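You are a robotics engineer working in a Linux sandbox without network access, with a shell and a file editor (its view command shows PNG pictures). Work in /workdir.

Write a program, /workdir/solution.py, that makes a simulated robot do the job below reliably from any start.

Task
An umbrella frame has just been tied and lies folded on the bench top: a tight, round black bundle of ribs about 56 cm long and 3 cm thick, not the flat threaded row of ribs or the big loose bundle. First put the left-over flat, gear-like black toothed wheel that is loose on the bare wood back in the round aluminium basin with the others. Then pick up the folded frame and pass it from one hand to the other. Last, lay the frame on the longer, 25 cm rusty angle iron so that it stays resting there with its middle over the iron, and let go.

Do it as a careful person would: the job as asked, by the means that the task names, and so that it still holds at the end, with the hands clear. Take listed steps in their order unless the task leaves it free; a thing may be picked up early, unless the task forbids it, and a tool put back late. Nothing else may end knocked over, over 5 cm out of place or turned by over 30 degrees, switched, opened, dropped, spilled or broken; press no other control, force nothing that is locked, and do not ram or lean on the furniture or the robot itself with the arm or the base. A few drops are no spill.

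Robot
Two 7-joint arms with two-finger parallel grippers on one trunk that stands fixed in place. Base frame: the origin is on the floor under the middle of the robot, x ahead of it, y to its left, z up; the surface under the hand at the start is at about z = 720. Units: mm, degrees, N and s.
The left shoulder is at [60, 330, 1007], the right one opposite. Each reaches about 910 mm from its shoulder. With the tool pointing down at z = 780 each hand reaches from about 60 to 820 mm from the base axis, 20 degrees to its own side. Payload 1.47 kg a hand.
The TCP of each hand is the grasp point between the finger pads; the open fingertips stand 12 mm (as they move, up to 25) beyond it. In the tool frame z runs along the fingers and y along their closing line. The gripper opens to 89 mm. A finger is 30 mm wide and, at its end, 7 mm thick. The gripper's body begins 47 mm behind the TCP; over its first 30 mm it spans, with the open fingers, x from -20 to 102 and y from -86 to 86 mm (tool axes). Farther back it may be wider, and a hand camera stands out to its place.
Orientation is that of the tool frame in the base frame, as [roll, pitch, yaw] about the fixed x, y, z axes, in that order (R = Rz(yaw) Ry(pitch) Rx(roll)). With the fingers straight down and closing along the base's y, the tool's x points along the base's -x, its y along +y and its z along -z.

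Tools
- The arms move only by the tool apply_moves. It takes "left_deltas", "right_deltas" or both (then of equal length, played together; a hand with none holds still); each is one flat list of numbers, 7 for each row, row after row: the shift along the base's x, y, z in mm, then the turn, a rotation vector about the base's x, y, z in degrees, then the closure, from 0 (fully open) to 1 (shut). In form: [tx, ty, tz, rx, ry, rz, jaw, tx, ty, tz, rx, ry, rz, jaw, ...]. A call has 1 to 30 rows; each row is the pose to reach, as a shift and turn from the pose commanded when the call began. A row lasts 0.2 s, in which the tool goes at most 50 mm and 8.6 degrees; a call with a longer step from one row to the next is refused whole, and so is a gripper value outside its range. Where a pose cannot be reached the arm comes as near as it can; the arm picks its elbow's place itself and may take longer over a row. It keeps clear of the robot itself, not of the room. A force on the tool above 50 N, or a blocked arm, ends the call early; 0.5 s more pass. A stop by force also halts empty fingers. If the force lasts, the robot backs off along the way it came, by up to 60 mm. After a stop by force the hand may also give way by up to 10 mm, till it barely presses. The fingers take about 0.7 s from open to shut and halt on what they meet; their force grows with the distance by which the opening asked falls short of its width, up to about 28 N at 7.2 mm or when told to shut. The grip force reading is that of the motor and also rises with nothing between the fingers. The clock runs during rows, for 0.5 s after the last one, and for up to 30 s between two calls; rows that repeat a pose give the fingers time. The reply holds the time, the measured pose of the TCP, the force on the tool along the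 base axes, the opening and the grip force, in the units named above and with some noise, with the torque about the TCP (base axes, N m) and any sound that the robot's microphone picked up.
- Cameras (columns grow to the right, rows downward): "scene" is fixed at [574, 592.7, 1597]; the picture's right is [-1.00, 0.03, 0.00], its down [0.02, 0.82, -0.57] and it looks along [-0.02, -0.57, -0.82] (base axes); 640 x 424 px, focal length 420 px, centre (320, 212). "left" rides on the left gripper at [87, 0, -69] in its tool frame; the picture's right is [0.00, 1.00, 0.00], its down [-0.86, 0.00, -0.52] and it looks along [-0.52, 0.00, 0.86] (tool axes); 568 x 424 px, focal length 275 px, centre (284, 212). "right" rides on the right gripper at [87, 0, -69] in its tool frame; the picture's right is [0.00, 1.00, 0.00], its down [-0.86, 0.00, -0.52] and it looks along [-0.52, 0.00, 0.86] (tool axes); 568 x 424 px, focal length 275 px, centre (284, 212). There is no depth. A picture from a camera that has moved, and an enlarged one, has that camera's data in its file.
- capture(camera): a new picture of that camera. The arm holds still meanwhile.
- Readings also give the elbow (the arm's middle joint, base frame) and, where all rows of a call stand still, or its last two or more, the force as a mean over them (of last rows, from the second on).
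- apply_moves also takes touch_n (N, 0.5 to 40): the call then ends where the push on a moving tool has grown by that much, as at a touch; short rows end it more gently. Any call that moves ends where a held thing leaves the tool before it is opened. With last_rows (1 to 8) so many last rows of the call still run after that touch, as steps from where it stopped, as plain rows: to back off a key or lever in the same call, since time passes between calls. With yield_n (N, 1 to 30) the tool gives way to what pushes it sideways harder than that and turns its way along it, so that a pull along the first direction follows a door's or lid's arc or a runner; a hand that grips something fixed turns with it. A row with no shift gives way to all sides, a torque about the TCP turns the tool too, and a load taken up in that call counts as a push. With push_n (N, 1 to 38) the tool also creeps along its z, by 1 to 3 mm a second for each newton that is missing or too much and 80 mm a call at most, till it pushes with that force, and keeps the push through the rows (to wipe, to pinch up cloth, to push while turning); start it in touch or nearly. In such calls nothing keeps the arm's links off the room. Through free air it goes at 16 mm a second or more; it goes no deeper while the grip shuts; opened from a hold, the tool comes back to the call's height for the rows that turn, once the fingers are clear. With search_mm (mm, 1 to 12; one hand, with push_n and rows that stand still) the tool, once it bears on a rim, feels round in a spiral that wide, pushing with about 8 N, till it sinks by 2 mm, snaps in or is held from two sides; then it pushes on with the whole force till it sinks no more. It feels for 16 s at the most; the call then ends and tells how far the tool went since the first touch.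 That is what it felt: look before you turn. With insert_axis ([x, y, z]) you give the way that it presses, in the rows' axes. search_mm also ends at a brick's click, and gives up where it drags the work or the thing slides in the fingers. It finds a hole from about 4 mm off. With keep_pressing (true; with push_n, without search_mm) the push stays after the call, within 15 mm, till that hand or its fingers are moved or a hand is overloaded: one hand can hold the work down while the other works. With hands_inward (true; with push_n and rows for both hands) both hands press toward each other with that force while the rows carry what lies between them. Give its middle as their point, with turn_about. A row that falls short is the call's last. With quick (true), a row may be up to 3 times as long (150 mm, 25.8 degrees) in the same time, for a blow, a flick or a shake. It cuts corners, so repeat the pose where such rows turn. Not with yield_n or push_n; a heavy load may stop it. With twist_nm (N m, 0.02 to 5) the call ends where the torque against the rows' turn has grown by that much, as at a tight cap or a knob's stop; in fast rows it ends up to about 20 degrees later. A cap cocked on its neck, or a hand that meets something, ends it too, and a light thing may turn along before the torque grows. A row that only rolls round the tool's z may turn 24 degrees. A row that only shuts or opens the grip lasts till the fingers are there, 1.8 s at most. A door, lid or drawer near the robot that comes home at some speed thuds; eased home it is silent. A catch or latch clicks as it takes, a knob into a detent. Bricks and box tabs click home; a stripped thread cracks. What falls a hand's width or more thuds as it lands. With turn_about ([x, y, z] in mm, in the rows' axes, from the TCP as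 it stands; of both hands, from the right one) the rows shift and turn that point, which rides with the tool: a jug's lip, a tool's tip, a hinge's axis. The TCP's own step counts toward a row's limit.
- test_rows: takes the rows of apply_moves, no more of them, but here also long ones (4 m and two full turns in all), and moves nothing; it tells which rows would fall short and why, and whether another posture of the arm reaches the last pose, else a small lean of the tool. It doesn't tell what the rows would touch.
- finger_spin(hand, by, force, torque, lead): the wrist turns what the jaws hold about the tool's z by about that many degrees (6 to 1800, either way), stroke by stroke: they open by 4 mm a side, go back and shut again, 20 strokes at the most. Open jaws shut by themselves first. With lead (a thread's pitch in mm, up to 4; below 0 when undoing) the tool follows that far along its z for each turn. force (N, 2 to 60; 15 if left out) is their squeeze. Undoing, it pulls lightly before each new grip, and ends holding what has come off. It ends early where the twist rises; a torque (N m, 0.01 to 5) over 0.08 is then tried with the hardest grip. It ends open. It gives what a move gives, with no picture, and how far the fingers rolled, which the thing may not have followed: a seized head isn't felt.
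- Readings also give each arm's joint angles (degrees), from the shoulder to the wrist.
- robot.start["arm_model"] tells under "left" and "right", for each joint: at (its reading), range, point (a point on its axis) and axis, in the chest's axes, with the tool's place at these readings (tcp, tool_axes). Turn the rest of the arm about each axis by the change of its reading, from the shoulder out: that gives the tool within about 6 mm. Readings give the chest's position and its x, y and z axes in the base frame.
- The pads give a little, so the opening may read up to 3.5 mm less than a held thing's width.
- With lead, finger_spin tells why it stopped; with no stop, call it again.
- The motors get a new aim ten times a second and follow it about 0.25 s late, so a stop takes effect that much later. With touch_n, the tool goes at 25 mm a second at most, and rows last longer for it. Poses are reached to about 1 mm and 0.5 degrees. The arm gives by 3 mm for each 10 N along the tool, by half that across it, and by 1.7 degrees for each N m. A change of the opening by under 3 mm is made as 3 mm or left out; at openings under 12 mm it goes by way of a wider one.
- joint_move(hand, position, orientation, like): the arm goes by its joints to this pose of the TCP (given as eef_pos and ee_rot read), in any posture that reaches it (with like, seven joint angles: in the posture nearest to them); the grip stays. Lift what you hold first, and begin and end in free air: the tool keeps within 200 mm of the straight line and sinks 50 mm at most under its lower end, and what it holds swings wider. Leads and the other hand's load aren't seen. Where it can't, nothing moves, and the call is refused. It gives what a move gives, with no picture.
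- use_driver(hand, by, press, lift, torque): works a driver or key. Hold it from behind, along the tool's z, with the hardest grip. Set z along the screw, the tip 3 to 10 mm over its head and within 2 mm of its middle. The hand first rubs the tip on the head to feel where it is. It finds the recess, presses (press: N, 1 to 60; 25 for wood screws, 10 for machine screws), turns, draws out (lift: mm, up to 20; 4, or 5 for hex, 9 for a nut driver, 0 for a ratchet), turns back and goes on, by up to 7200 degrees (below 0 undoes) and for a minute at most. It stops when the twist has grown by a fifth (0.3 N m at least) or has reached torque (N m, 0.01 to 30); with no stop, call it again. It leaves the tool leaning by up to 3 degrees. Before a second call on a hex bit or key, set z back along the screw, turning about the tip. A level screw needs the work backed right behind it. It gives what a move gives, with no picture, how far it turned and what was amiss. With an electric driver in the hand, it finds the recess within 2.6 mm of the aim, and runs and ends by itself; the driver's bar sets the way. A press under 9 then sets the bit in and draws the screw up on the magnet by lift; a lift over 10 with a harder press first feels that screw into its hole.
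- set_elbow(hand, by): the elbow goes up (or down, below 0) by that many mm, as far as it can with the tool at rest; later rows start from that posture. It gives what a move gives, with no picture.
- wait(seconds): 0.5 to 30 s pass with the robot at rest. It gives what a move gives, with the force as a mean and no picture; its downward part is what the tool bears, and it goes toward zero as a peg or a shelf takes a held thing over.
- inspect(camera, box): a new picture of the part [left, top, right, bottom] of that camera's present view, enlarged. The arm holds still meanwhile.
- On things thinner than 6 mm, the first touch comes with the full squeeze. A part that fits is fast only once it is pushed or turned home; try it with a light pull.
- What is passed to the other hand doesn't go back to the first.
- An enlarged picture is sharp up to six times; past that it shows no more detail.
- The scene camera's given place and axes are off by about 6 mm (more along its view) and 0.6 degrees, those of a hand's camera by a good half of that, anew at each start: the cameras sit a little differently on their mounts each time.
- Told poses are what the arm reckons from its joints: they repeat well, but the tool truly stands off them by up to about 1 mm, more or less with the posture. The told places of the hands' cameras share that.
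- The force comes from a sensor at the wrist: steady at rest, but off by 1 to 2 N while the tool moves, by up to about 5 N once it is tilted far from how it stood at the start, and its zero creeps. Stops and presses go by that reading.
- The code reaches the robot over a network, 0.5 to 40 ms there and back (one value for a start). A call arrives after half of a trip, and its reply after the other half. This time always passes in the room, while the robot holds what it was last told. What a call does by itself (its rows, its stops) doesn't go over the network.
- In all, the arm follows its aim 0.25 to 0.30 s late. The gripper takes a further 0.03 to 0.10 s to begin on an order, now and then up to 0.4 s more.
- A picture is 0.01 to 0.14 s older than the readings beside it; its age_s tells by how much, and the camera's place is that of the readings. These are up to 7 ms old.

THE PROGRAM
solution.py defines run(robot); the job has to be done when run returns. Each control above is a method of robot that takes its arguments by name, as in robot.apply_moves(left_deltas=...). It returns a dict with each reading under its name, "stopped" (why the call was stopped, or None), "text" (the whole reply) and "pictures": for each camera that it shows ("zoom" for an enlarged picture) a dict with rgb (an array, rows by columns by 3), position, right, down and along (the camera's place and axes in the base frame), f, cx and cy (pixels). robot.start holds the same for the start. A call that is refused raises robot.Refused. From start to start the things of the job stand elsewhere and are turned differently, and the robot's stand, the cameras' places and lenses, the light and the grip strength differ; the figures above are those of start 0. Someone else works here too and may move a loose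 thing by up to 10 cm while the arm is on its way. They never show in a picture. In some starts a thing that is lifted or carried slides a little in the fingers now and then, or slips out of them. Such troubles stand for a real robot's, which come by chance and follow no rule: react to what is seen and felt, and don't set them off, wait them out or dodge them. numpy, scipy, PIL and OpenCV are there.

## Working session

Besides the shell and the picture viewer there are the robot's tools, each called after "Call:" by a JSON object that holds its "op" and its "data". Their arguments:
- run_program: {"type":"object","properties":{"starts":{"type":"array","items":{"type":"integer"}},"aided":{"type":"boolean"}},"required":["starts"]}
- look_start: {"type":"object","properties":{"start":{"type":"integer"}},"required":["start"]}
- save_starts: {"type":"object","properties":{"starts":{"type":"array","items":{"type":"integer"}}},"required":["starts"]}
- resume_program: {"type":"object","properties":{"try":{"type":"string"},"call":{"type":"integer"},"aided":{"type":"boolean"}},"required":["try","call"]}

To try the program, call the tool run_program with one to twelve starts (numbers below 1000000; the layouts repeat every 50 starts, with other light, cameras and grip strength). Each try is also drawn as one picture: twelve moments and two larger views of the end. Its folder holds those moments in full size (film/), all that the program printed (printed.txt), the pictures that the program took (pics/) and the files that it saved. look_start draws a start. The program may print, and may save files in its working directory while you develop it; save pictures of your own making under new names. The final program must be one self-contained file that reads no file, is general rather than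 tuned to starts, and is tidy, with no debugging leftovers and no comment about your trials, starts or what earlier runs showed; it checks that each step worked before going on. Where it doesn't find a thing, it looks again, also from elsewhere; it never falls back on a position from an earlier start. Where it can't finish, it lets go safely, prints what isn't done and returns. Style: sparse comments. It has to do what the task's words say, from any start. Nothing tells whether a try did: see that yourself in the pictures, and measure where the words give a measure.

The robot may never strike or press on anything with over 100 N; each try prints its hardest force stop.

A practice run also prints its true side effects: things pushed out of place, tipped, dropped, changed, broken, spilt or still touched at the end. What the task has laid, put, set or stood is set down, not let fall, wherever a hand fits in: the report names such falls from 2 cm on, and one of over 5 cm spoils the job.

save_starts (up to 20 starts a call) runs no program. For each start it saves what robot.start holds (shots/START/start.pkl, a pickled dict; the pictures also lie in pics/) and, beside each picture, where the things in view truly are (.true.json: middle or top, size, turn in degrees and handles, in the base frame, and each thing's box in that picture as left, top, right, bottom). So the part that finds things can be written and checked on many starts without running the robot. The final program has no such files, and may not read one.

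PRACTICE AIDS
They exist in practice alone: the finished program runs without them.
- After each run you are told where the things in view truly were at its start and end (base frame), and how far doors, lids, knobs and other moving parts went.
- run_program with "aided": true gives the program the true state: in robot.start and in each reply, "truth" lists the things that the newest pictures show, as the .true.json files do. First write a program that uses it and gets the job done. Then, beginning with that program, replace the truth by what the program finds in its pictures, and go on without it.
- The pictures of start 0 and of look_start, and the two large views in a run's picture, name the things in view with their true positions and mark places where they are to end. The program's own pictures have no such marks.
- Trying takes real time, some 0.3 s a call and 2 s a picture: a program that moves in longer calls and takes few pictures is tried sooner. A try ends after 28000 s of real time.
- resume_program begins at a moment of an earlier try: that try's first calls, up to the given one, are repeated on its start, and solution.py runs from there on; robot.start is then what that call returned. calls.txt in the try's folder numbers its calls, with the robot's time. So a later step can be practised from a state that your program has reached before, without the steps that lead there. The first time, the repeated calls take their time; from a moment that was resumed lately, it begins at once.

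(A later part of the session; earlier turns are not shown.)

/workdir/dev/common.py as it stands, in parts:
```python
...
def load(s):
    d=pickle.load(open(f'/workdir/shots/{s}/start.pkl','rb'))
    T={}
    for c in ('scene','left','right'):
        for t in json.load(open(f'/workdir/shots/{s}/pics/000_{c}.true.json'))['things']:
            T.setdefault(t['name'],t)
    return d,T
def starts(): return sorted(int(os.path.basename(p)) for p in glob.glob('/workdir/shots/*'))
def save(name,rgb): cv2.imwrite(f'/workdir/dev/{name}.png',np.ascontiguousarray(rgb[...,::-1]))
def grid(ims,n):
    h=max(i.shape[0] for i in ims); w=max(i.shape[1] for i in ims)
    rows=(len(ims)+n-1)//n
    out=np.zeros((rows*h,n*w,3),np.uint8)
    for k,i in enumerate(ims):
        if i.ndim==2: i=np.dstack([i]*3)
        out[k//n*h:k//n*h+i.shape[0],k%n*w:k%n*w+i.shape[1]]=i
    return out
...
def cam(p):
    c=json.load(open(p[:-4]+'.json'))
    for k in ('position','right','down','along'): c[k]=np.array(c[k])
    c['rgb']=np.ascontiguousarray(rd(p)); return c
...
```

```bash
cd /workdir
cat > dev/p1_vision.py <<'E'
"""Put the loose wheel in the basin, hand the folded frame over and lay it across the angle iron."""
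from collections import namedtuple

import cv2
import numpy as np
from scipy.optimize import least_squares, minimize
from scipy.spatial.transform import Rotation

BENCH = 720.0
WHEEL_R, WHEEL_H = 12.0, 13.0
BASIN_R, BASIN_H, PILE_H = 160.0, 60.0, 37.0
FRAME_HALF, FRAME_R = 280.0, 13.0
IRON_HALF, IRON_H = 120.5, 28.0
AREA = (140.0, 1160.0, -860.0, 660.0)
UP = np.array([0.0, 0.0, 1.0])

Rod = namedtuple("Rod", "middle axis")


def unit(v):
    return v / np.linalg.norm(v)


def heading(yaw, rise=0.0):
    yaw, rise = np.radians([yaw, rise])
    return np.array([np.cos(yaw) * np.cos(rise), np.sin(yaw) * np.cos(rise), np.sin(rise)])


def bearing(v):
    return float(np.degrees(np.arctan2(v[1], v[0])))


def elevation(v):
    return float(np.degrees(np.arcsin(np.clip(unit(v)[2], -1, 1))))


def wrap(angle):
    return (angle + 180.0) % 360.0 - 180.0


def flat_distance(a, b):
    return np.linalg.norm(np.asarray(a)[..., :2] - np.asarray(b)[..., :2], axis=-1)


def rod_distance(points, rod, half):
    """Distance in plan from points to a rod's centre line."""
    offset = np.asarray(points)[..., :2] - rod.middle[:2]
    way = unit(rod.axis[:2])
    along = np.clip(offset @ way, -half, half)
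    return np.linalg.norm(offset - along[..., None] * way, axis=-1)


def fingertip(opening):
    """How far the fingertips stand beyond the TCP; they swing on 55 mm links."""
    return np.sqrt(55.0 ** 2 - (opening / 2 - 9.0) ** 2) - 30.0


# ---------------------------------------------------------------- seeing

def plane(height, cell, area=AREA):
    x, y = np.meshgrid(np.arange(area[0], area[1], cell), np.arange(area[2], area[3], cell), indexing="ij")
    return np.dstack([x, y, np.full(x.shape, BENCH + height)])


def ring(inner, outer):
    n = int(np.ceil(outer))
    r = np.hypot(*np.mgrid[-n:n + 1, -n:n + 1])
    return ((r >= inner) & (r <= outer)).astype(np.float32)


def mean_under(kernel, value, weight, least):
    """Weighted mean under a sliding kernel; it fades where less than `least` of the kernel is seen."""
    kernel = kernel / kernel.sum()
    total, seen = (cv2.filter2D(m.astype(np.float32), -1, kernel, borderType=cv2.BORDER_CONSTANT)
                   for m in (value * weight, weight))
    return total / np.maximum(seen, least)


def peak(score):
    return np.unravel_index(np.argmax(score), score.shape)


class View:
    """A picture as maps: tone is 1 on wood, about 0.5 on rusty iron and 0 on black or grey things."""

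    WOOD_WARMTH = 0.55

    def __init__(self, picture, hand=None, wood=None):
        self.position = np.asarray(picture["position"], float)
        self.axes = np.array([picture["right"], picture["down"], picture["along"]], float)
        self.f, self.centre = picture["f"], np.array([picture["cx"], picture["cy"]]) - 0.5
        self.error = 3.0 if hand else 12.0
        rgb = cv2.GaussianBlur(picture["rgb"].astype(np.float32), (0, 0), 0.8) + 4.0
        self.clear = np.ones(rgb.shape[:2], np.float32)
        if hand:
            self.hide_fingers(*hand)
        warmth = np.log(rgb[..., 0] / rgb[..., 2])
        redness = np.log(rgb[..., 0] / rgb[..., 1])
        light = rgb.mean(axis=2)
        self.wood = wood or self.wood_colour(warmth, redness, light)
        self.tone = 1 + (warmth - self.wood[0]) / self.WOOD_WARMTH
        self.redness = redness - self.wood[1]
        self.light = light / self.wood[2]
        self.colour = (np.abs(self.tone) * self.light).astype(np.float32)

    def wood_colour(self, warmth, redness, light):
        points = plane(0, 8, (300, 850, -550, 100))
        seen = self.sample(self.clear, points) > 0.99
        warmth, redness, light = (self.sample(m, points)[seen] for m in (warmth, redness, light))
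        warm = warmth > np.percentile(warmth, 85) - 0.2
        pale = warm & (light >= np.percentile(light[warm], 70))
        return tuple(float(np.median(m[pale])) for m in (warmth, redness, light))

    def hide_fingers(self, tcp, axes, opening):
        tip = fingertip(opening) + 3
        for side in (-1, 1):
            corners = [(x, side * (opening / 2 + y), z) for x in (-18, 18)
                       for y, z in ((-2, tip), (10, tip), (-2, -45), (45, -45))]
            outline = cv2.convexHull(self.pixels(tcp + np.array(corners) @ axes.T).astype(np.int32))
            cv2.fillConvexPoly(self.clear, outline, 0.0)

    def pixels(self, points):
        local = (points - self.position) @ self.axes.T
        pixels = self.centre + self.f * local[..., :2] / np.maximum(local[..., 2:], 1e-3)
        return np.clip(pixels, -9000, 9000).astype(np.float32)

    def sample(self, image, points):
        pixels = self.pixels(points)
        return cv2.remap(image, pixels[..., 0], pixels[..., 1], cv2.INTER_LINEAR)

    def thin_black(self, points, cell):
        """How fully narrow black things cover the coloured ground, and where that can be told."""
        seen = self.sample(self.clear, points) > 0.99
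        colour = self.sample(self.colour, points) * seen
        disc = ring(0, 24 / cell).astype(np.uint8)
        ground = cv2.morphologyEx(cv2.blur(colour, (3, 3)), cv2.MORPH_CLOSE, disc)
        known = seen & (ground > 0.2 * self.sample(self.light, points).clip(0.6, None))
        cover = np.clip((1 - colour / np.maximum(ground, 1e-3) - 0.15) / 0.65, 0, 1)
        return cover * known, known.astype(np.float32)

    def bare(self, points):
        """Where the top is bare wood, pale or stained red."""
        tone, redness, light = (self.sample(m, points) for m in (self.tone, self.redness, self.light))
        wood = (tone > 0.68) & (tone < 1.6) & (redness > -0.1) & ((light > 0.5) | (redness > 0.05))
        return wood & (self.sample(self.clear, points) > 0.99)

    def iron_evidence(self):
        """+1 on what looks like rusty iron, -1 on wood, 0 on whatever may hide either."""
        tone = cv2.GaussianBlur(self.tone, (0, 0), 0.8)
        evidence = np.interp(tone, [0.12, 0.28, 0.6, 0.82], [0, 1, 1, -1])
        return (evidence * self.clear * (self.light > 0.25)).astype(np.float32)


def best_bar(value, cell, length, width, flank, flank_value):
    """The bar-shaped patch of a plan map that is high inside and has high flank_value beside it."""
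    reach = int(length / 2 / cell) + 4
    x, y = np.mgrid[-reach:reach + 1, -reach:reach + 1] * cell
    best = (-np.inf, None, None)
    for yaw in np.arange(0, 180, 3.0):
        c, s, _ = heading(yaw)
        within, across = np.abs(x * c + y * s) <= length / 2, np.abs(y * c - x * s)
        score = 0
        for image, part in ((value, across <= width / 2), (flank_value, (across >= flank[0]) & (across <= flank[1]))):
            kernel = (within & part).astype(np.float32)
            score = score + cv2.filter2D(image.astype(np.float32), -1, kernel / kernel.sum(),
                                         borderType=cv2.BORDER_CONSTANT)
        at = peak(score)
        if score[at] > best[0]:
            best = (float(score[at]), at, yaw)
    return best


def find_basin(views):
    """The middle of the bright rim round the dark heap."""
    cell = 4.0
    points = plane(BASIN_H, cell)
    rim, heap = ring(148 / cell, 158 / cell), ring(0, 115 / cell)
    total, count = 0, 0
    for view in views:
        seen = view.sample(view.clear, points)
        grey = np.abs(view.sample(view.tone, points)) < 0.45
        light = view.sample(view.light, points)
        total = total + np.stack([grey & (light > 0.75), grey & (light < 0.6)]) * seen
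        count = count + seen
    shares, seen = total / np.maximum(count, 1e-3), np.minimum(count, 1)
    score = mean_under(rim, shares[0], seen, 0.5) * mean_under(heap, shares[1], seen, 0.5)
    at = peak(score)
    return points[at] if score[at] > 0.3 else None


def find_wheels(view, basin, frame, area=AREA, cell=2.0):
    """Wheel-sized black discs with bare wood round them, as (score, middle), the best first."""
    points = plane(WHEEL_H / 2, cell, area)
    cover, known = view.thin_black(points, cell)
    seen = (view.sample(view.clear, points) > 0.99) & (flat_distance(points, basin) > BASIN_R - 10)
    if frame is not None:
        seen &= rod_distance(points, frame, FRAME_HALF) > FRAME_R + 3
    disc, halo = ring(0, 11 / cell), ring(19 / cell, 28 / cell)
    open_ground = known * (1 - cover) * (view.sample(view.tone, points) > 0.3)
    score = mean_under(disc, cover, seen, 0.9) * mean_under(halo, open_ground, seen, 0.5) ** 2
    found = []
    for _ in range(3):
        at = peak(score)
        if score[at] < 0.4:
            break
        middle = points[at]
        for _ in range(3):
            weight = cover * seen * (flat_distance(points, middle) < 18)
            middle = np.tensordot(weight, points, 2) / weight.sum()
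        found.append((float(score[at]), middle))
        score[flat_distance(points, middle) < 40] = 0
    return found


def find_iron(views, near=None):
    """The angle iron's ridge, from a fit of its two faces to the pictures."""
    cell = 4.0
    area = AREA if near is None else (near[0] - 280, near[0] + 280, near[1] - 280, near[1] + 280)
    points = plane(IRON_H / 3, cell, area)
    maps = [view.iron_evidence() for view in views]
    evidence = np.array([view.sample(m, points) for view, m in zip(views, maps)])
    evidence = evidence.sum(axis=0) / np.maximum(np.abs(evidence).sum(axis=0), 1)
    score, at, yaw = best_bar(evidence, cell, 2 * IRON_HALF, 44, (38, 52), -0.4 * evidence)
    if score < 0.5:
        return None
    along, across = np.meshgrid(np.linspace(-IRON_HALF, IRON_HALF, 121), np.linspace(-27.5, 27.5, 28))

    def misfit(pose):
        axis, side = heading(pose[2]), heading(pose[2] + 90)
        middle = np.array([pose[0], pose[1], BENCH + IRON_H])
        faces = middle + along[..., None] * axis + across[..., None] * side - np.abs(across)[..., None] * UP
        normals = np.sign(across)[..., None] * side + UP
        total = 0.0
        for view, image in zip(views, maps):
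            sight = view.position - middle
            facing = np.maximum(normals @ unit(sight), 0)
            total -= (view.sample(image, faces) * facing).mean() * 1e6 / (sight @ sight) / view.error
        return total

    pose = np.array([*points[at][:2], yaw])
    for step in (8.0, 3.0):
        simplex = np.vstack([pose, pose + np.diag([step, step, step / 3])])
        pose = minimize(misfit, pose, method="Nelder-Mead",
                        options={"initial_simplex": simplex, "xatol": 0.1, "fatol": 1e-3}).x
    return Rod(np.array([pose[0], pose[1], BENCH + IRON_H]), heading(pose[2]))


def search_frame(views, height=FRAME_R):
    """A first guess at the frame: the long, narrow, solid black bar at about this height."""
    cell = 4.0
    points = plane(height, cell)
    cover, known = np.sum([view.thin_black(points, cell) for view in views], axis=0)
    cover = cover / np.maximum(known, 1)
    score, at, yaw = best_bar(cover, cell, 2 * FRAME_HALF, 18, (17, 26), -cover)
    return score, Rod(points[at], heading(yaw))


def trace_frame(view, guess, leeway):
    """Points on the frame's line in one picture, and those of its two ends that show."""
    cell = 2.0
    side = unit(np.cross(guess.axis, guess.middle - view.position))
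    along, across = np.arange(-440, 441, cell), np.arange(-leeway - 50, leeway + 51, cell)

    def strip(shift, slope, across):
        offsets = across[None, :] + shift + slope * along[:, None]
        return guess.middle + along[:, None, None] * guess.axis + offsets[..., None] * side

    cover, _ = view.thin_black(strip(0, 0, across), cell)
    bars = cv2.filter2D(cover.astype(np.float32), -1, np.float32([[-1] * 4 + [0] * 4 + [1] * 9 + [0] * 4 + [-1] * 4]) / 9)
    rows = np.flatnonzero(np.abs(along) <= FRAME_HALF)
    shift, slope = np.meshgrid(np.arange(-leeway, leeway + 1, cell), np.arange(-leeway, leeway + 1, 4.0) / FRAME_HALF)
    columns = np.rint((shift[..., None] + slope[..., None] * along[rows] - across[0]) / cell).astype(int)
    at = peak(bars[rows, columns.clip(0, len(across) - 1)].sum(axis=-1))
    shift, slope = shift[at], slope[at]
    across = np.arange(-50, 51, cell)
    core, flanks = np.abs(across) <= 18, (np.abs(across) > 20) & (np.abs(across) < 30)
    for _ in range(2):
        cover, known = view.thin_black(strip(shift, slope, across), cell)
        width = cover[:, core].sum(axis=1) * cell
        visible = known[:, np.abs(across) <= 20].min(axis=1) > 0
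        solid = visible & (width > 13) & (cover[:, flanks].mean(axis=1) < 0.25)
        if solid.sum() * cell < 70:
            return None
        centres = (cover[solid][:, core] @ across[core]) * cell / width[solid]
        more_slope, more_shift = np.polyfit(along[solid], centres, 1)
        shift, slope = shift + more_shift, slope + more_slope
    line = strip(shift, slope, np.zeros(1))[:, 0]
    filled = cv2.blur(cover[:, np.abs(across) <= 4].mean(axis=1, keepdims=True), (1, 3))[:, 0] > 0.4
    ends = {}
    for sign in (-1, 1):
        order = np.arange(len(along))[::sign]
        for k in range(len(along) - 10, len(along) // 2 + 40, -1):
            inner, outer = order[k - 35:k + 1], order[k + 1:k + 9]
            if filled[order[k]] and solid[inner].mean() > 0.55 and not filled[outer].any():
                if visible[order[k - 10:k + 9]].all():
                    ends[sign] = line[order[k]] + sign * guess.axis * cell / 2
                break
    return line[np.flatnonzero(solid)[[0, -1]]], ends


def fit_frame(views, guess, prior, leeway=40):
    """The frame in space from its traces; prior(rod) gives scaled residuals of what else is known.

    Returns the rod and whether an end was seen, or None if it isn't in the pictures.
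    """
    rod = guess
    for _ in range(2):
        traces = [(view, trace_frame(view, rod, leeway)) for view in views]
        traces = [(view, *trace) for view, trace in traces if trace]
        if not traces:
            return None

        def residuals(p):
            trial = Rod(p[:3], heading(p[3], p[4]))
            out = [*prior(trial), *(trial.middle - guess.middle) / 300]
            for view, line, ends in traces:
                normal = unit(np.cross(trial.axis, trial.middle - view.position))
                out += [(point - trial.middle) @ normal / view.error for point in line]
                for sign, point in ends.items():
                    end = trial.middle + sign * FRAME_HALF * trial.axis - view.position
                    out.append(end @ np.cross(normal, unit(point - view.position)) / (1.5 * view.error))
            return out

        p = least_squares(residuals, [*rod.middle, bearing(rod.axis), elevation(rod.axis)],
                          loss="soft_l1", x_scale=[1, 1, 1, 0.2, 0.2]).x
        rod, leeway = Rod(p[:3], heading(p[3], p[4])), 24
    return rod, any(ends for _, _, ends in traces)


def on_bench(rod):
    return [(rod.middle[2] + sign * FRAME_HALF * rod.axis[2] - BENCH - FRAME_R) / 2 for sign in (-1, 1)]
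E
cat > dev/tv.py <<'E'
from common import *
import sys,time
exec(open('p1_vision.py').read())
def hv(c,w=89,wood=None):
    r=np.array(c['right']);dn=np.array(c['down']);al=np.array(c['along'])
    x=unit(-.855*dn-.519*al); z=unit(-.519*dn+.855*al); A=np.stack([x,np.cross(z,x),z],1)
    return View(c,(c['position']-A@[87,0,-69],A,w),wood)
def views(s):
    d,T=load(s)
    V=[hv(d['pictures'][c]) for c in ('left','right')]
    ps=sorted(glob.glob(f'../runs/006_start{s}/pics/00[1-9]*.png'))
    V+=[hv(cam(p),wood=V['right' in p].wood) for p in ps]
    return V,View(d['pictures']['scene']),T
if __name__=='__main__':
  np.set_printoptions(precision=1,suppress=True,linewidth=200)
  for s in starts():
    V,S,T=views(s); t0=time.time()
    b=find_basin(V); tb=np.array(T['aluminium basin']['centre'])
    sc,g=search_frame(V); f=fit_frame(V,g,on_bench); tf=T['folded umbrella frame']
    fs=fit_frame([S],g,on_bench)
    ir=find_iron(V); ti=T['angle iron rest']
    W=sorted([w for v in V for w in find_wheels(v,b,f[0])],key=lambda w:-w[0]); tw=np.array(T['fallen notch']['centre'])
    good=[w for w in W if flat_distance(w[1],tw)<15]; bad=[w for w in W if flat_distance(w[1],tw)>=15]
    print(s,len(V),'B',(b-tb)[:2],'F %.2f'%sc,(f[0].middle-tf['centre'])[:2],'%.1f'%(wrap(2*(bearing(f[0].axis)-tf['yaw']))/2),int(f[1]),'S',fs and (fs[0].middle-tf['centre'])[:2],
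      'I',ir and ((ir.middle-ti['centre'])[:2],round(wrap(2*(bearing(ir.axis)-ti['yaw']))/2,1)),'W',good and ('%.2f'%good[0][0],(good[0][1]-tw)[:2]),bad and ('%.2f'%bad[0][0],bad[0][1][:2].round()),'%.1fs'%(time.time()-t0))
E
cd dev; python3 tv.py 2>&1 | sed 's/array//g'
```

```text
0 6 B [-2.  0.] F 0.93 [2.6 2.4] -0.3 1 S [ 6.4 -7.1] I (([4.3, 2.7]), 0.5) W ('0.98', ([-3. ,  8.2])) ('0.67', ([638., 614.])) 3.5s
1 2 B [  6. -12.] F 0.74 [ 4.6 -0.9] 0.0 1 S [-2.3 28.3] I (([ 3.2, -1.8]), -0.1) W ('0.97', ([ 6.5, -2.5])) ('0.64', ([396., 364.])) 1.8s
2 6 B [-6. -6.] F 0.91 [ 1.7 -1.2] -0.0 1 S [14.7 -0. ] I (([ 1.4, -0.8]), 0.1) W ('0.98', ([ 5.4, -1.5])) ('0.92', ([528., 648.])) 3.4s
3 2 B [-4.  0.] F 0.96 [ 0.1 -0.4] 0.2 1 S [  7.3 -11.7] I (([1.8, 2. ]), 0.1) W ('0.97', ([ 0.2, -2.2])) ('0.63', ([436., 376.])) 1.8s
4 6 B [-4.  0.] F 0.95 [-0.8  2.2] -0.1 1 S [15.3 29.2] I (([0.7, 1.2]), 0.9) W ('0.98', ([1.6, 3.9])) ('0.91', ([588., 620.])) 3.1s
5 6 B [0. 4.] F 0.95 [2.4 2.6] -0.1 1 S [ 2.6 48.3] I (([3.3, 1.2]), 0.5) W ('0.96', ([2.5, 7.4])) ('0.91', ([588., 624.])) 3.0s
6 6 B [ 0. -4.] F 0.91 [-2.   0.5] -0.1 1 S [4.4 2.6] I (([-3. ,  3.1]), 0.6) W ('0.99', ([-0.1, -0.9])) ('0.90', ([586., 615.])) 3.1s
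7 2 B [-2.  0.] F 0.97 [-1.3 -0.7] 0.0 1 S [ 14.5 -11.6] I (([-1.5,  0.9]), -2.1) W ('0.93', ([1.2, 5.3])) ('0.66', ([491., 377.])) 1.8s
8 6 B [-2. -6.] F 0.94 [ 2.5 -1.6] 0.2 1 S [ 4.1 19.8] I (([2.5, 1.1]), 0.2) W ('0.99', ([2.4, 4.3])) ('0.63', ([487., 425.])) 3.1s
9 6 B [-6. -2.] F 0.75 [ 3.4 -1. ] 0.7 1 S [  3.2 -27.4] I (([-1.3, -1.3]), -0.9) W ('0.98', ([-2.7,  3.3])) ('0.66', ([384., 331.])) 3.0s
10 2 B [0. 2.] F 0.93 [1.7 3.3] 0.1 1 S [ 4.9 -8.5] I (([-425.7,  456.7]), -6.2) W ('0.98', ([-2. ,  4.8])) ('0.93', ([586., 570.])) 1.8s
11 2 B [-2.  0.] F 0.95 [-1.1  1. ] -0.3 1 S [32.6 39.5] I (([-0.2, -1.2]), -0.4) W ('0.95', ([-0.1,  4.2])) ('0.62', ([489., 381.])) 1.7s
12 6 B [-4.  4.] F 0.97 [ 0.6 -0.2] -0.0 1 S [1.6 4.5] I (([-0.2, -3.2]), 0.1) W ('0.98', ([0.7, 5.7])) ('0.80', ([589., 627.])) 3.1s
13 6 B [-8. -2.] F 0.83 [-2.5  2. ] -0.0 1 S [-0.2  8.2] I (([-8.9,  2.8]), -0.2) W ('0.97', ([1.9, 0.4])) ('0.84', ([584., 649.])) 3.0s
14 2 B [-2. -2.] F 0.95 [ 1.3 -2.6] 0.2 1 S [4.6 5.7] I (([-0. , -0.5]), 0.9) W ('0.97', ([ 3.2, -5.3])) ('0.64', ([490., 327.])) 1.7s
15 6 B [ 0. -2.] F 0.92 [-0.5 -1.3] -0.1 1 S [-1.  19.9] I (([-4.5, -2. ]), 1.0) W ('0.94', ([ 3.2, -2. ])) ('0.75', ([590., 653.])) 3.0s
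16 2 B [ 0. -2.] F 0.90 [0.5 1. ] -0.1 1 S [15.2  4.1] I (([3. , 1.7]), 0.7) W ('0.96', ([0.6, 0.4])) ('0.64', ([441., 427.])) 1.8s
17 2 B [-2. -2.] F 0.93 [-0.3 -2.3] -0.2 1 S [-12.   0.] I (([-1.9, -2.2]), 0.1) W ('0.93', ([-4.3,  3.3])) ('0.65', ([390., 333.])) 1.8s
18 2 B [ 0. -2.] F 0.93 [ 5.6 -0.6] 0.4 1 S [ 8.9 -5.9] I (([ 9. , -0.1]), 0.8) W ('0.98', ([ 8. , -2.1])) ('0.64', ([438., 429.])) 1.8s
19 6 B [-2.  0.] F 0.94 [0.5 1.9] -0.1 1 S [ 8.4 -9.8] I (([-3.4,  4. ]), -0.8) W ('0.97', ([-0.2,  2.6])) ('0.66', ([389., 381.])) 3.1s
20 2 B [ 0. -2.] F 0.94 [ 0.1 -1.4] -0.3 1 S [-3.4 -0.8] I (([-372.3,  498.1]), -32.0) W ('0.97', ([-7.2, -6.8])) ('0.63', ([439., 430.])) 1.8s
21 2 B [2. 0.] F 0.96 [ 3.2 -1.3] 0.1 1 S [-1.7 -8.7] I (([4.1, 0.2]), 0.4) W ('0.97', ([ 0.3, -3.3])) ('0.65', ([494., 383.])) 1.8s
22 2 B [-2.  2.] F 0.82 [2.  3.9] -0.1 1 S [9.5 4.8] I (([-6.6,  1.9]), 0.4) W ('0.98', ([-0.7,  5.8])) ('0.70', ([527., 652.])) 1.7s
23 2 B [-2. -6.] F 0.94 [ 0.3 -0.8] -0.0 1 S [-12.2   9.1] I (([-3.8,  1.3]), 0.8) W ('0.99', ([-0.3, -7.5])) ('0.87', ([532., 560.])) 1.7s
24 2 B [-4.  6.] F 0.96 [0.1 3.1] -0.2 1 S [15.2  6.4] I (([4. , 1.4]), 0.6) W ('0.95', ([5.3, 6.6])) ('0.62', ([436., 334.])) 1.7s
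25 6 B [-2. -4.] F 0.90 [ 2.3 -1.4] -0.1 1 S [-11.  -14.7] I (([ 0.5, -1.6]), -0.0) W ('0.97', ([ 5.3, -2.2])) ('0.66', ([388., 374.])) 2.9s
26 2 B [-4.  6.] F 0.96 [ 3. -3.] 0.2 1 S [ 2.7 23.2] I (([ 8.5, -9.7]), 2.5) W ('0.95', ([ 4.7, -6.4])) ('0.65', ([581., 576.])) 1.8s
27 2 B [-2. -2.] F 0.90 [ 3.3 -1.5] -0.0 1 S [ 2.1 13. ] I (([ 3.9, -1.4]), 0.9) W ('0.98', ([ 6.7, -2.1])) ('0.79', ([535., 556.])) 1.8s
28 2 B [-2.  4.] F 0.94 [2.4 4. ] 0.2 1 S [-5.5 -0.7] I (([-0.7,  5.6]), -0.5) W ('0.97', ([-3.1,  6.7])) ('0.65', ([388., 383.])) 1.7s
29 2 B [-6.  0.] F 0.90 [0.8 1.1] 0.3 1 S [ 7.1 15.6] I (([-1.6, -0.7]), -0.1) W ('0.97', ([-2. , -6.8])) ('0.66', ([487., 382.])) 1.7s
```

```bash
cd /workdir/dev; python3 - <<'E'
s=open('p1_vision.py').read()
a=s.index('def best_bar'); b=s.index('def find_basin')
s=s[:a]+'''def best_bar(value, cell, length, width, margin, contrast):
    """Score, cell and yaw of the bar-shaped patch of a plan map that stands out most from its margin."""
    reach = int((length / 2 + 60) / cell)
    x, y = np.mgrid[-reach:reach + 1, -reach:reach + 1] * cell
    best = (-np.inf, None, None)
    for yaw in np.arange(0, 180, 3.0):
        c, s, _ = heading(yaw)
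        beyond, beside = np.abs(x * c + y * s) - length / 2, np.abs(y * c - x * s) - width / 2
        inside = (beyond <= 0) & (beside <= 0)
        flanks = (beyond <= 0) & (beside >= margin[0]) & (beside <= margin[1])
        ends = (beside <= 0) & (beyond >= margin[0]) & (beyond <= 2 * margin[1])
        kernel = inside / inside.sum() - contrast[0] * flanks / flanks.sum() - contrast[1] * ends / ends.sum()
        score = cv2.filter2D(value.astype(np.float32), -1, kernel.astype(np.float32), borderType=cv2.BORDER_CONSTANT)
        at = peak(score)
        if score[at] > best[0]:
            best = (float(score[at]), at, yaw)
    return best


'''+s[b:]
s=s.replace("best_bar(evidence, cell, 2 * IRON_HALF, 44, (38, 52), -0.4 * evidence)\n    if score < 0.5:","best_bar(evidence, cell, 2 * IRON_HALF, 44, (16, 28), (0.25, 0.25))\n    if score < 0.6:")
s=s.replace("best_bar(cover, cell, 2 * FRAME_HALF, 18, (17, 26), -cover)","best_bar(cover, cell, 2 * FRAME_HALF, 18, (8, 17), (1, 0))")
s=s.replace("open_ground = known * (1 - cover) * (view.sample(view.tone, points) > 0.3)\n","tone = view.sample(view.tone, points)\n    open_ground = known * (1 - cover) * (tone > 0.3) * (tone < 1.35)\n")
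s=s.replace('''        return (evidence * self.clear * (self.light > 0.25)).astype(np.float32)''','''        rusty = np.interp(cv2.GaussianBlur(self.redness, (0, 0), 1.2) - 0.37 * (tone - 1), [0.02, 0.1], [0, 1])
        return (np.minimum(evidence, rusty) * self.clear * (self.light > 0.25)).astype(np.float32)''')
open('p1_vision.py','w').write(s)
E
cat > t2.py <<'E'
from tv import *
ims=[]
for s in (10,20,13,26):
    V,S,T=views(s); P=plane(9,4)
    for v in V[:2]+[S]:
        e=v.sample(v.iron_evidence(),P); ims.append(((e+1)*127).astype(np.uint8))
    ims.append((np.any([v.bare(plane(0,4)) for v in V],0)*255).astype(np.uint8))
save('g1',grid(ims,4))
E
python3 t2.py; sed -i 's/    if score < 0.6:/    print("iron %.2f"%score,end=" ")\n    if score < 0.6:/' p1_vision.py; python3 tv.py 2>&1 | sed 's/array//g; s/ B .* I / I /'; sed -i '/print("iron/d' p1_vision.py
```

```text
iron 1.45 0 6 I (([4.3, 2.7]), 0.5) W ('0.98', ([-3. ,  8.2])) ('0.66', ([490., 380.])) 2.7s
iron 1.48 1 2 I (([ 3.2, -1.8]), -0.1) W ('0.97', ([ 6.5, -2.5])) ('0.64', ([396., 364.])) 1.2s
iron 1.47 2 6 I (([ 1.4, -0.8]), 0.1) W ('0.98', ([ 5.4, -1.5])) ('0.65', ([385., 421.])) 2.5s
iron 1.26 3 2 I (([1.8, 2. ]), 0.1) W ('0.97', ([ 0.2, -2.2])) ('0.63', ([436., 376.])) 1.2s
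iron 1.37 4 6 I (([0.7, 1.2]), 0.9) W ('0.98', ([1.6, 3.9])) ('0.64', ([438., 383.])) 2.8s
iron 1.40 5 6 I (([3.3, 1.2]), 0.5) W ('0.96', ([2.5, 7.4])) ('0.66', ([440., 391.])) 2.4s
iron 1.38 6 6 I (([-2.9,  3.2]), 0.6) W ('0.99', ([-0.1, -0.9])) ('0.64', ([439., 379.])) 2.4s
iron 1.44 7 2 I (([-1.5,  0.9]), -2.1) W ('0.93', ([1.2, 5.3])) ('0.66', ([491., 377.])) 1.2s
iron 1.38 8 6 I (([2.5, 1.1]), 0.2) W ('0.99', ([2.4, 4.3])) ('0.63', ([487., 425.])) 2.5s
iron 1.36 9 6 I (([-1.3, -1.3]), -0.9) W ('0.98', ([-2.7,  3.3])) ('0.66', ([384., 331.])) 2.4s
iron 0.95 10 2 I (([-425.7,  456.6]), -6.3) W ('0.92', ([-2. ,  4.8])) ('0.64', ([437., 332.])) 1.2s
iron 1.49 11 2 I (([-0.2, -1.2]), -0.4) W ('0.95', ([-0.1,  4.2])) ('0.62', ([489., 381.])) 1.2s
iron 1.49 12 6 I (([-0.2, -3.2]), 0.1) W ('0.98', ([0.7, 5.7])) ('0.65', ([439., 390.])) 2.5s
iron 1.46 13 6 I (([-8.9,  2.8]), -0.2) W ('0.97', ([1.9, 0.4])) ('0.66', ([435., 429.])) 2.5s
iron 1.45 14 2 I (([-0.1, -0.6]), 0.8) W ('0.97', ([ 3.2, -5.3])) ('0.64', ([490., 327.])) 1.2s
iron 1.44 15 6 I (([-4.5, -2. ]), 1.0) W ('0.94', ([ 3.2, -2. ])) ('0.64', ([441., 428.])) 2.4s
iron 1.50 16 2 I (([3. , 1.7]), 0.7) W ('0.96', ([0.6, 0.4])) ('0.64', ([441., 427.])) 1.2s
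iron 1.43 17 2 I (([-1.9, -2.2]), 0.1) W ('0.93', ([-4.3,  3.3])) ('0.65', ([390., 333.])) 1.2s
iron 1.48 18 2 I (([ 9. , -0.1]), 0.8) W ('0.98', ([ 8. , -2.1])) ('0.64', ([438., 429.])) 1.2s
iron 1.34 19 6 I (([-3.4,  4. ]), -0.8) W ('0.97', ([-0.2,  2.6])) ('0.66', ([389., 381.])) 2.5s
iron 0.86 20 2 I (([-372.1,  495.6]), -32.0) W ('0.97', ([-7.2, -6.8])) ('0.63', ([439., 430.])) 1.3s
iron 1.17 21 2 I (([4.1, 0.2]), 0.4) W ('0.97', ([ 0.3, -3.3])) ('0.65', ([494., 383.])) 1.3s
iron 1.45 22 2 I (([-6.6,  1.9]), 0.4) W ('0.98', ([-0.7,  5.8])) ('0.65', ([389., 431.])) 1.3s
iron 1.35 23 2 I (([-3.8,  1.3]), 0.9) W ('0.99', ([-0.3, -7.5])) ('0.64', ([385., 326.])) 1.2s
iron 1.44 24 2 I (([4. , 1.4]), 0.6) W ('0.95', ([5.3, 6.6])) ('0.62', ([436., 334.])) 1.2s
iron 1.46 25 6 I (([ 0.4, -1.6]), 0.0) W ('0.97', ([ 5.3, -2.2])) ('0.66', ([388., 374.])) 2.3s
iron 1.24 26 2 I (([ 8.5, -9.7]), 2.5) W ('0.95', ([ 4.7, -6.4])) ('0.63', ([435., 337.])) 1.2s
iron 1.45 27 2 I (([ 3.9, -1.4]), 0.9) W ('0.98', ([ 6.7, -2.1])) ('0.65', ([390., 327.])) 1.2s
iron 1.39 28 2 I (([-0.7,  5.5]), -0.5) W ('0.97', ([-3.1,  6.7])) ('0.65', ([388., 383.])) 1.1s
iron 1.48 29 2 I (([-1.6, -0.7]), -0.1) W ('0.97', ([-2. , -6.8])) ('0.66', ([487., 382.])) 1.1s
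```

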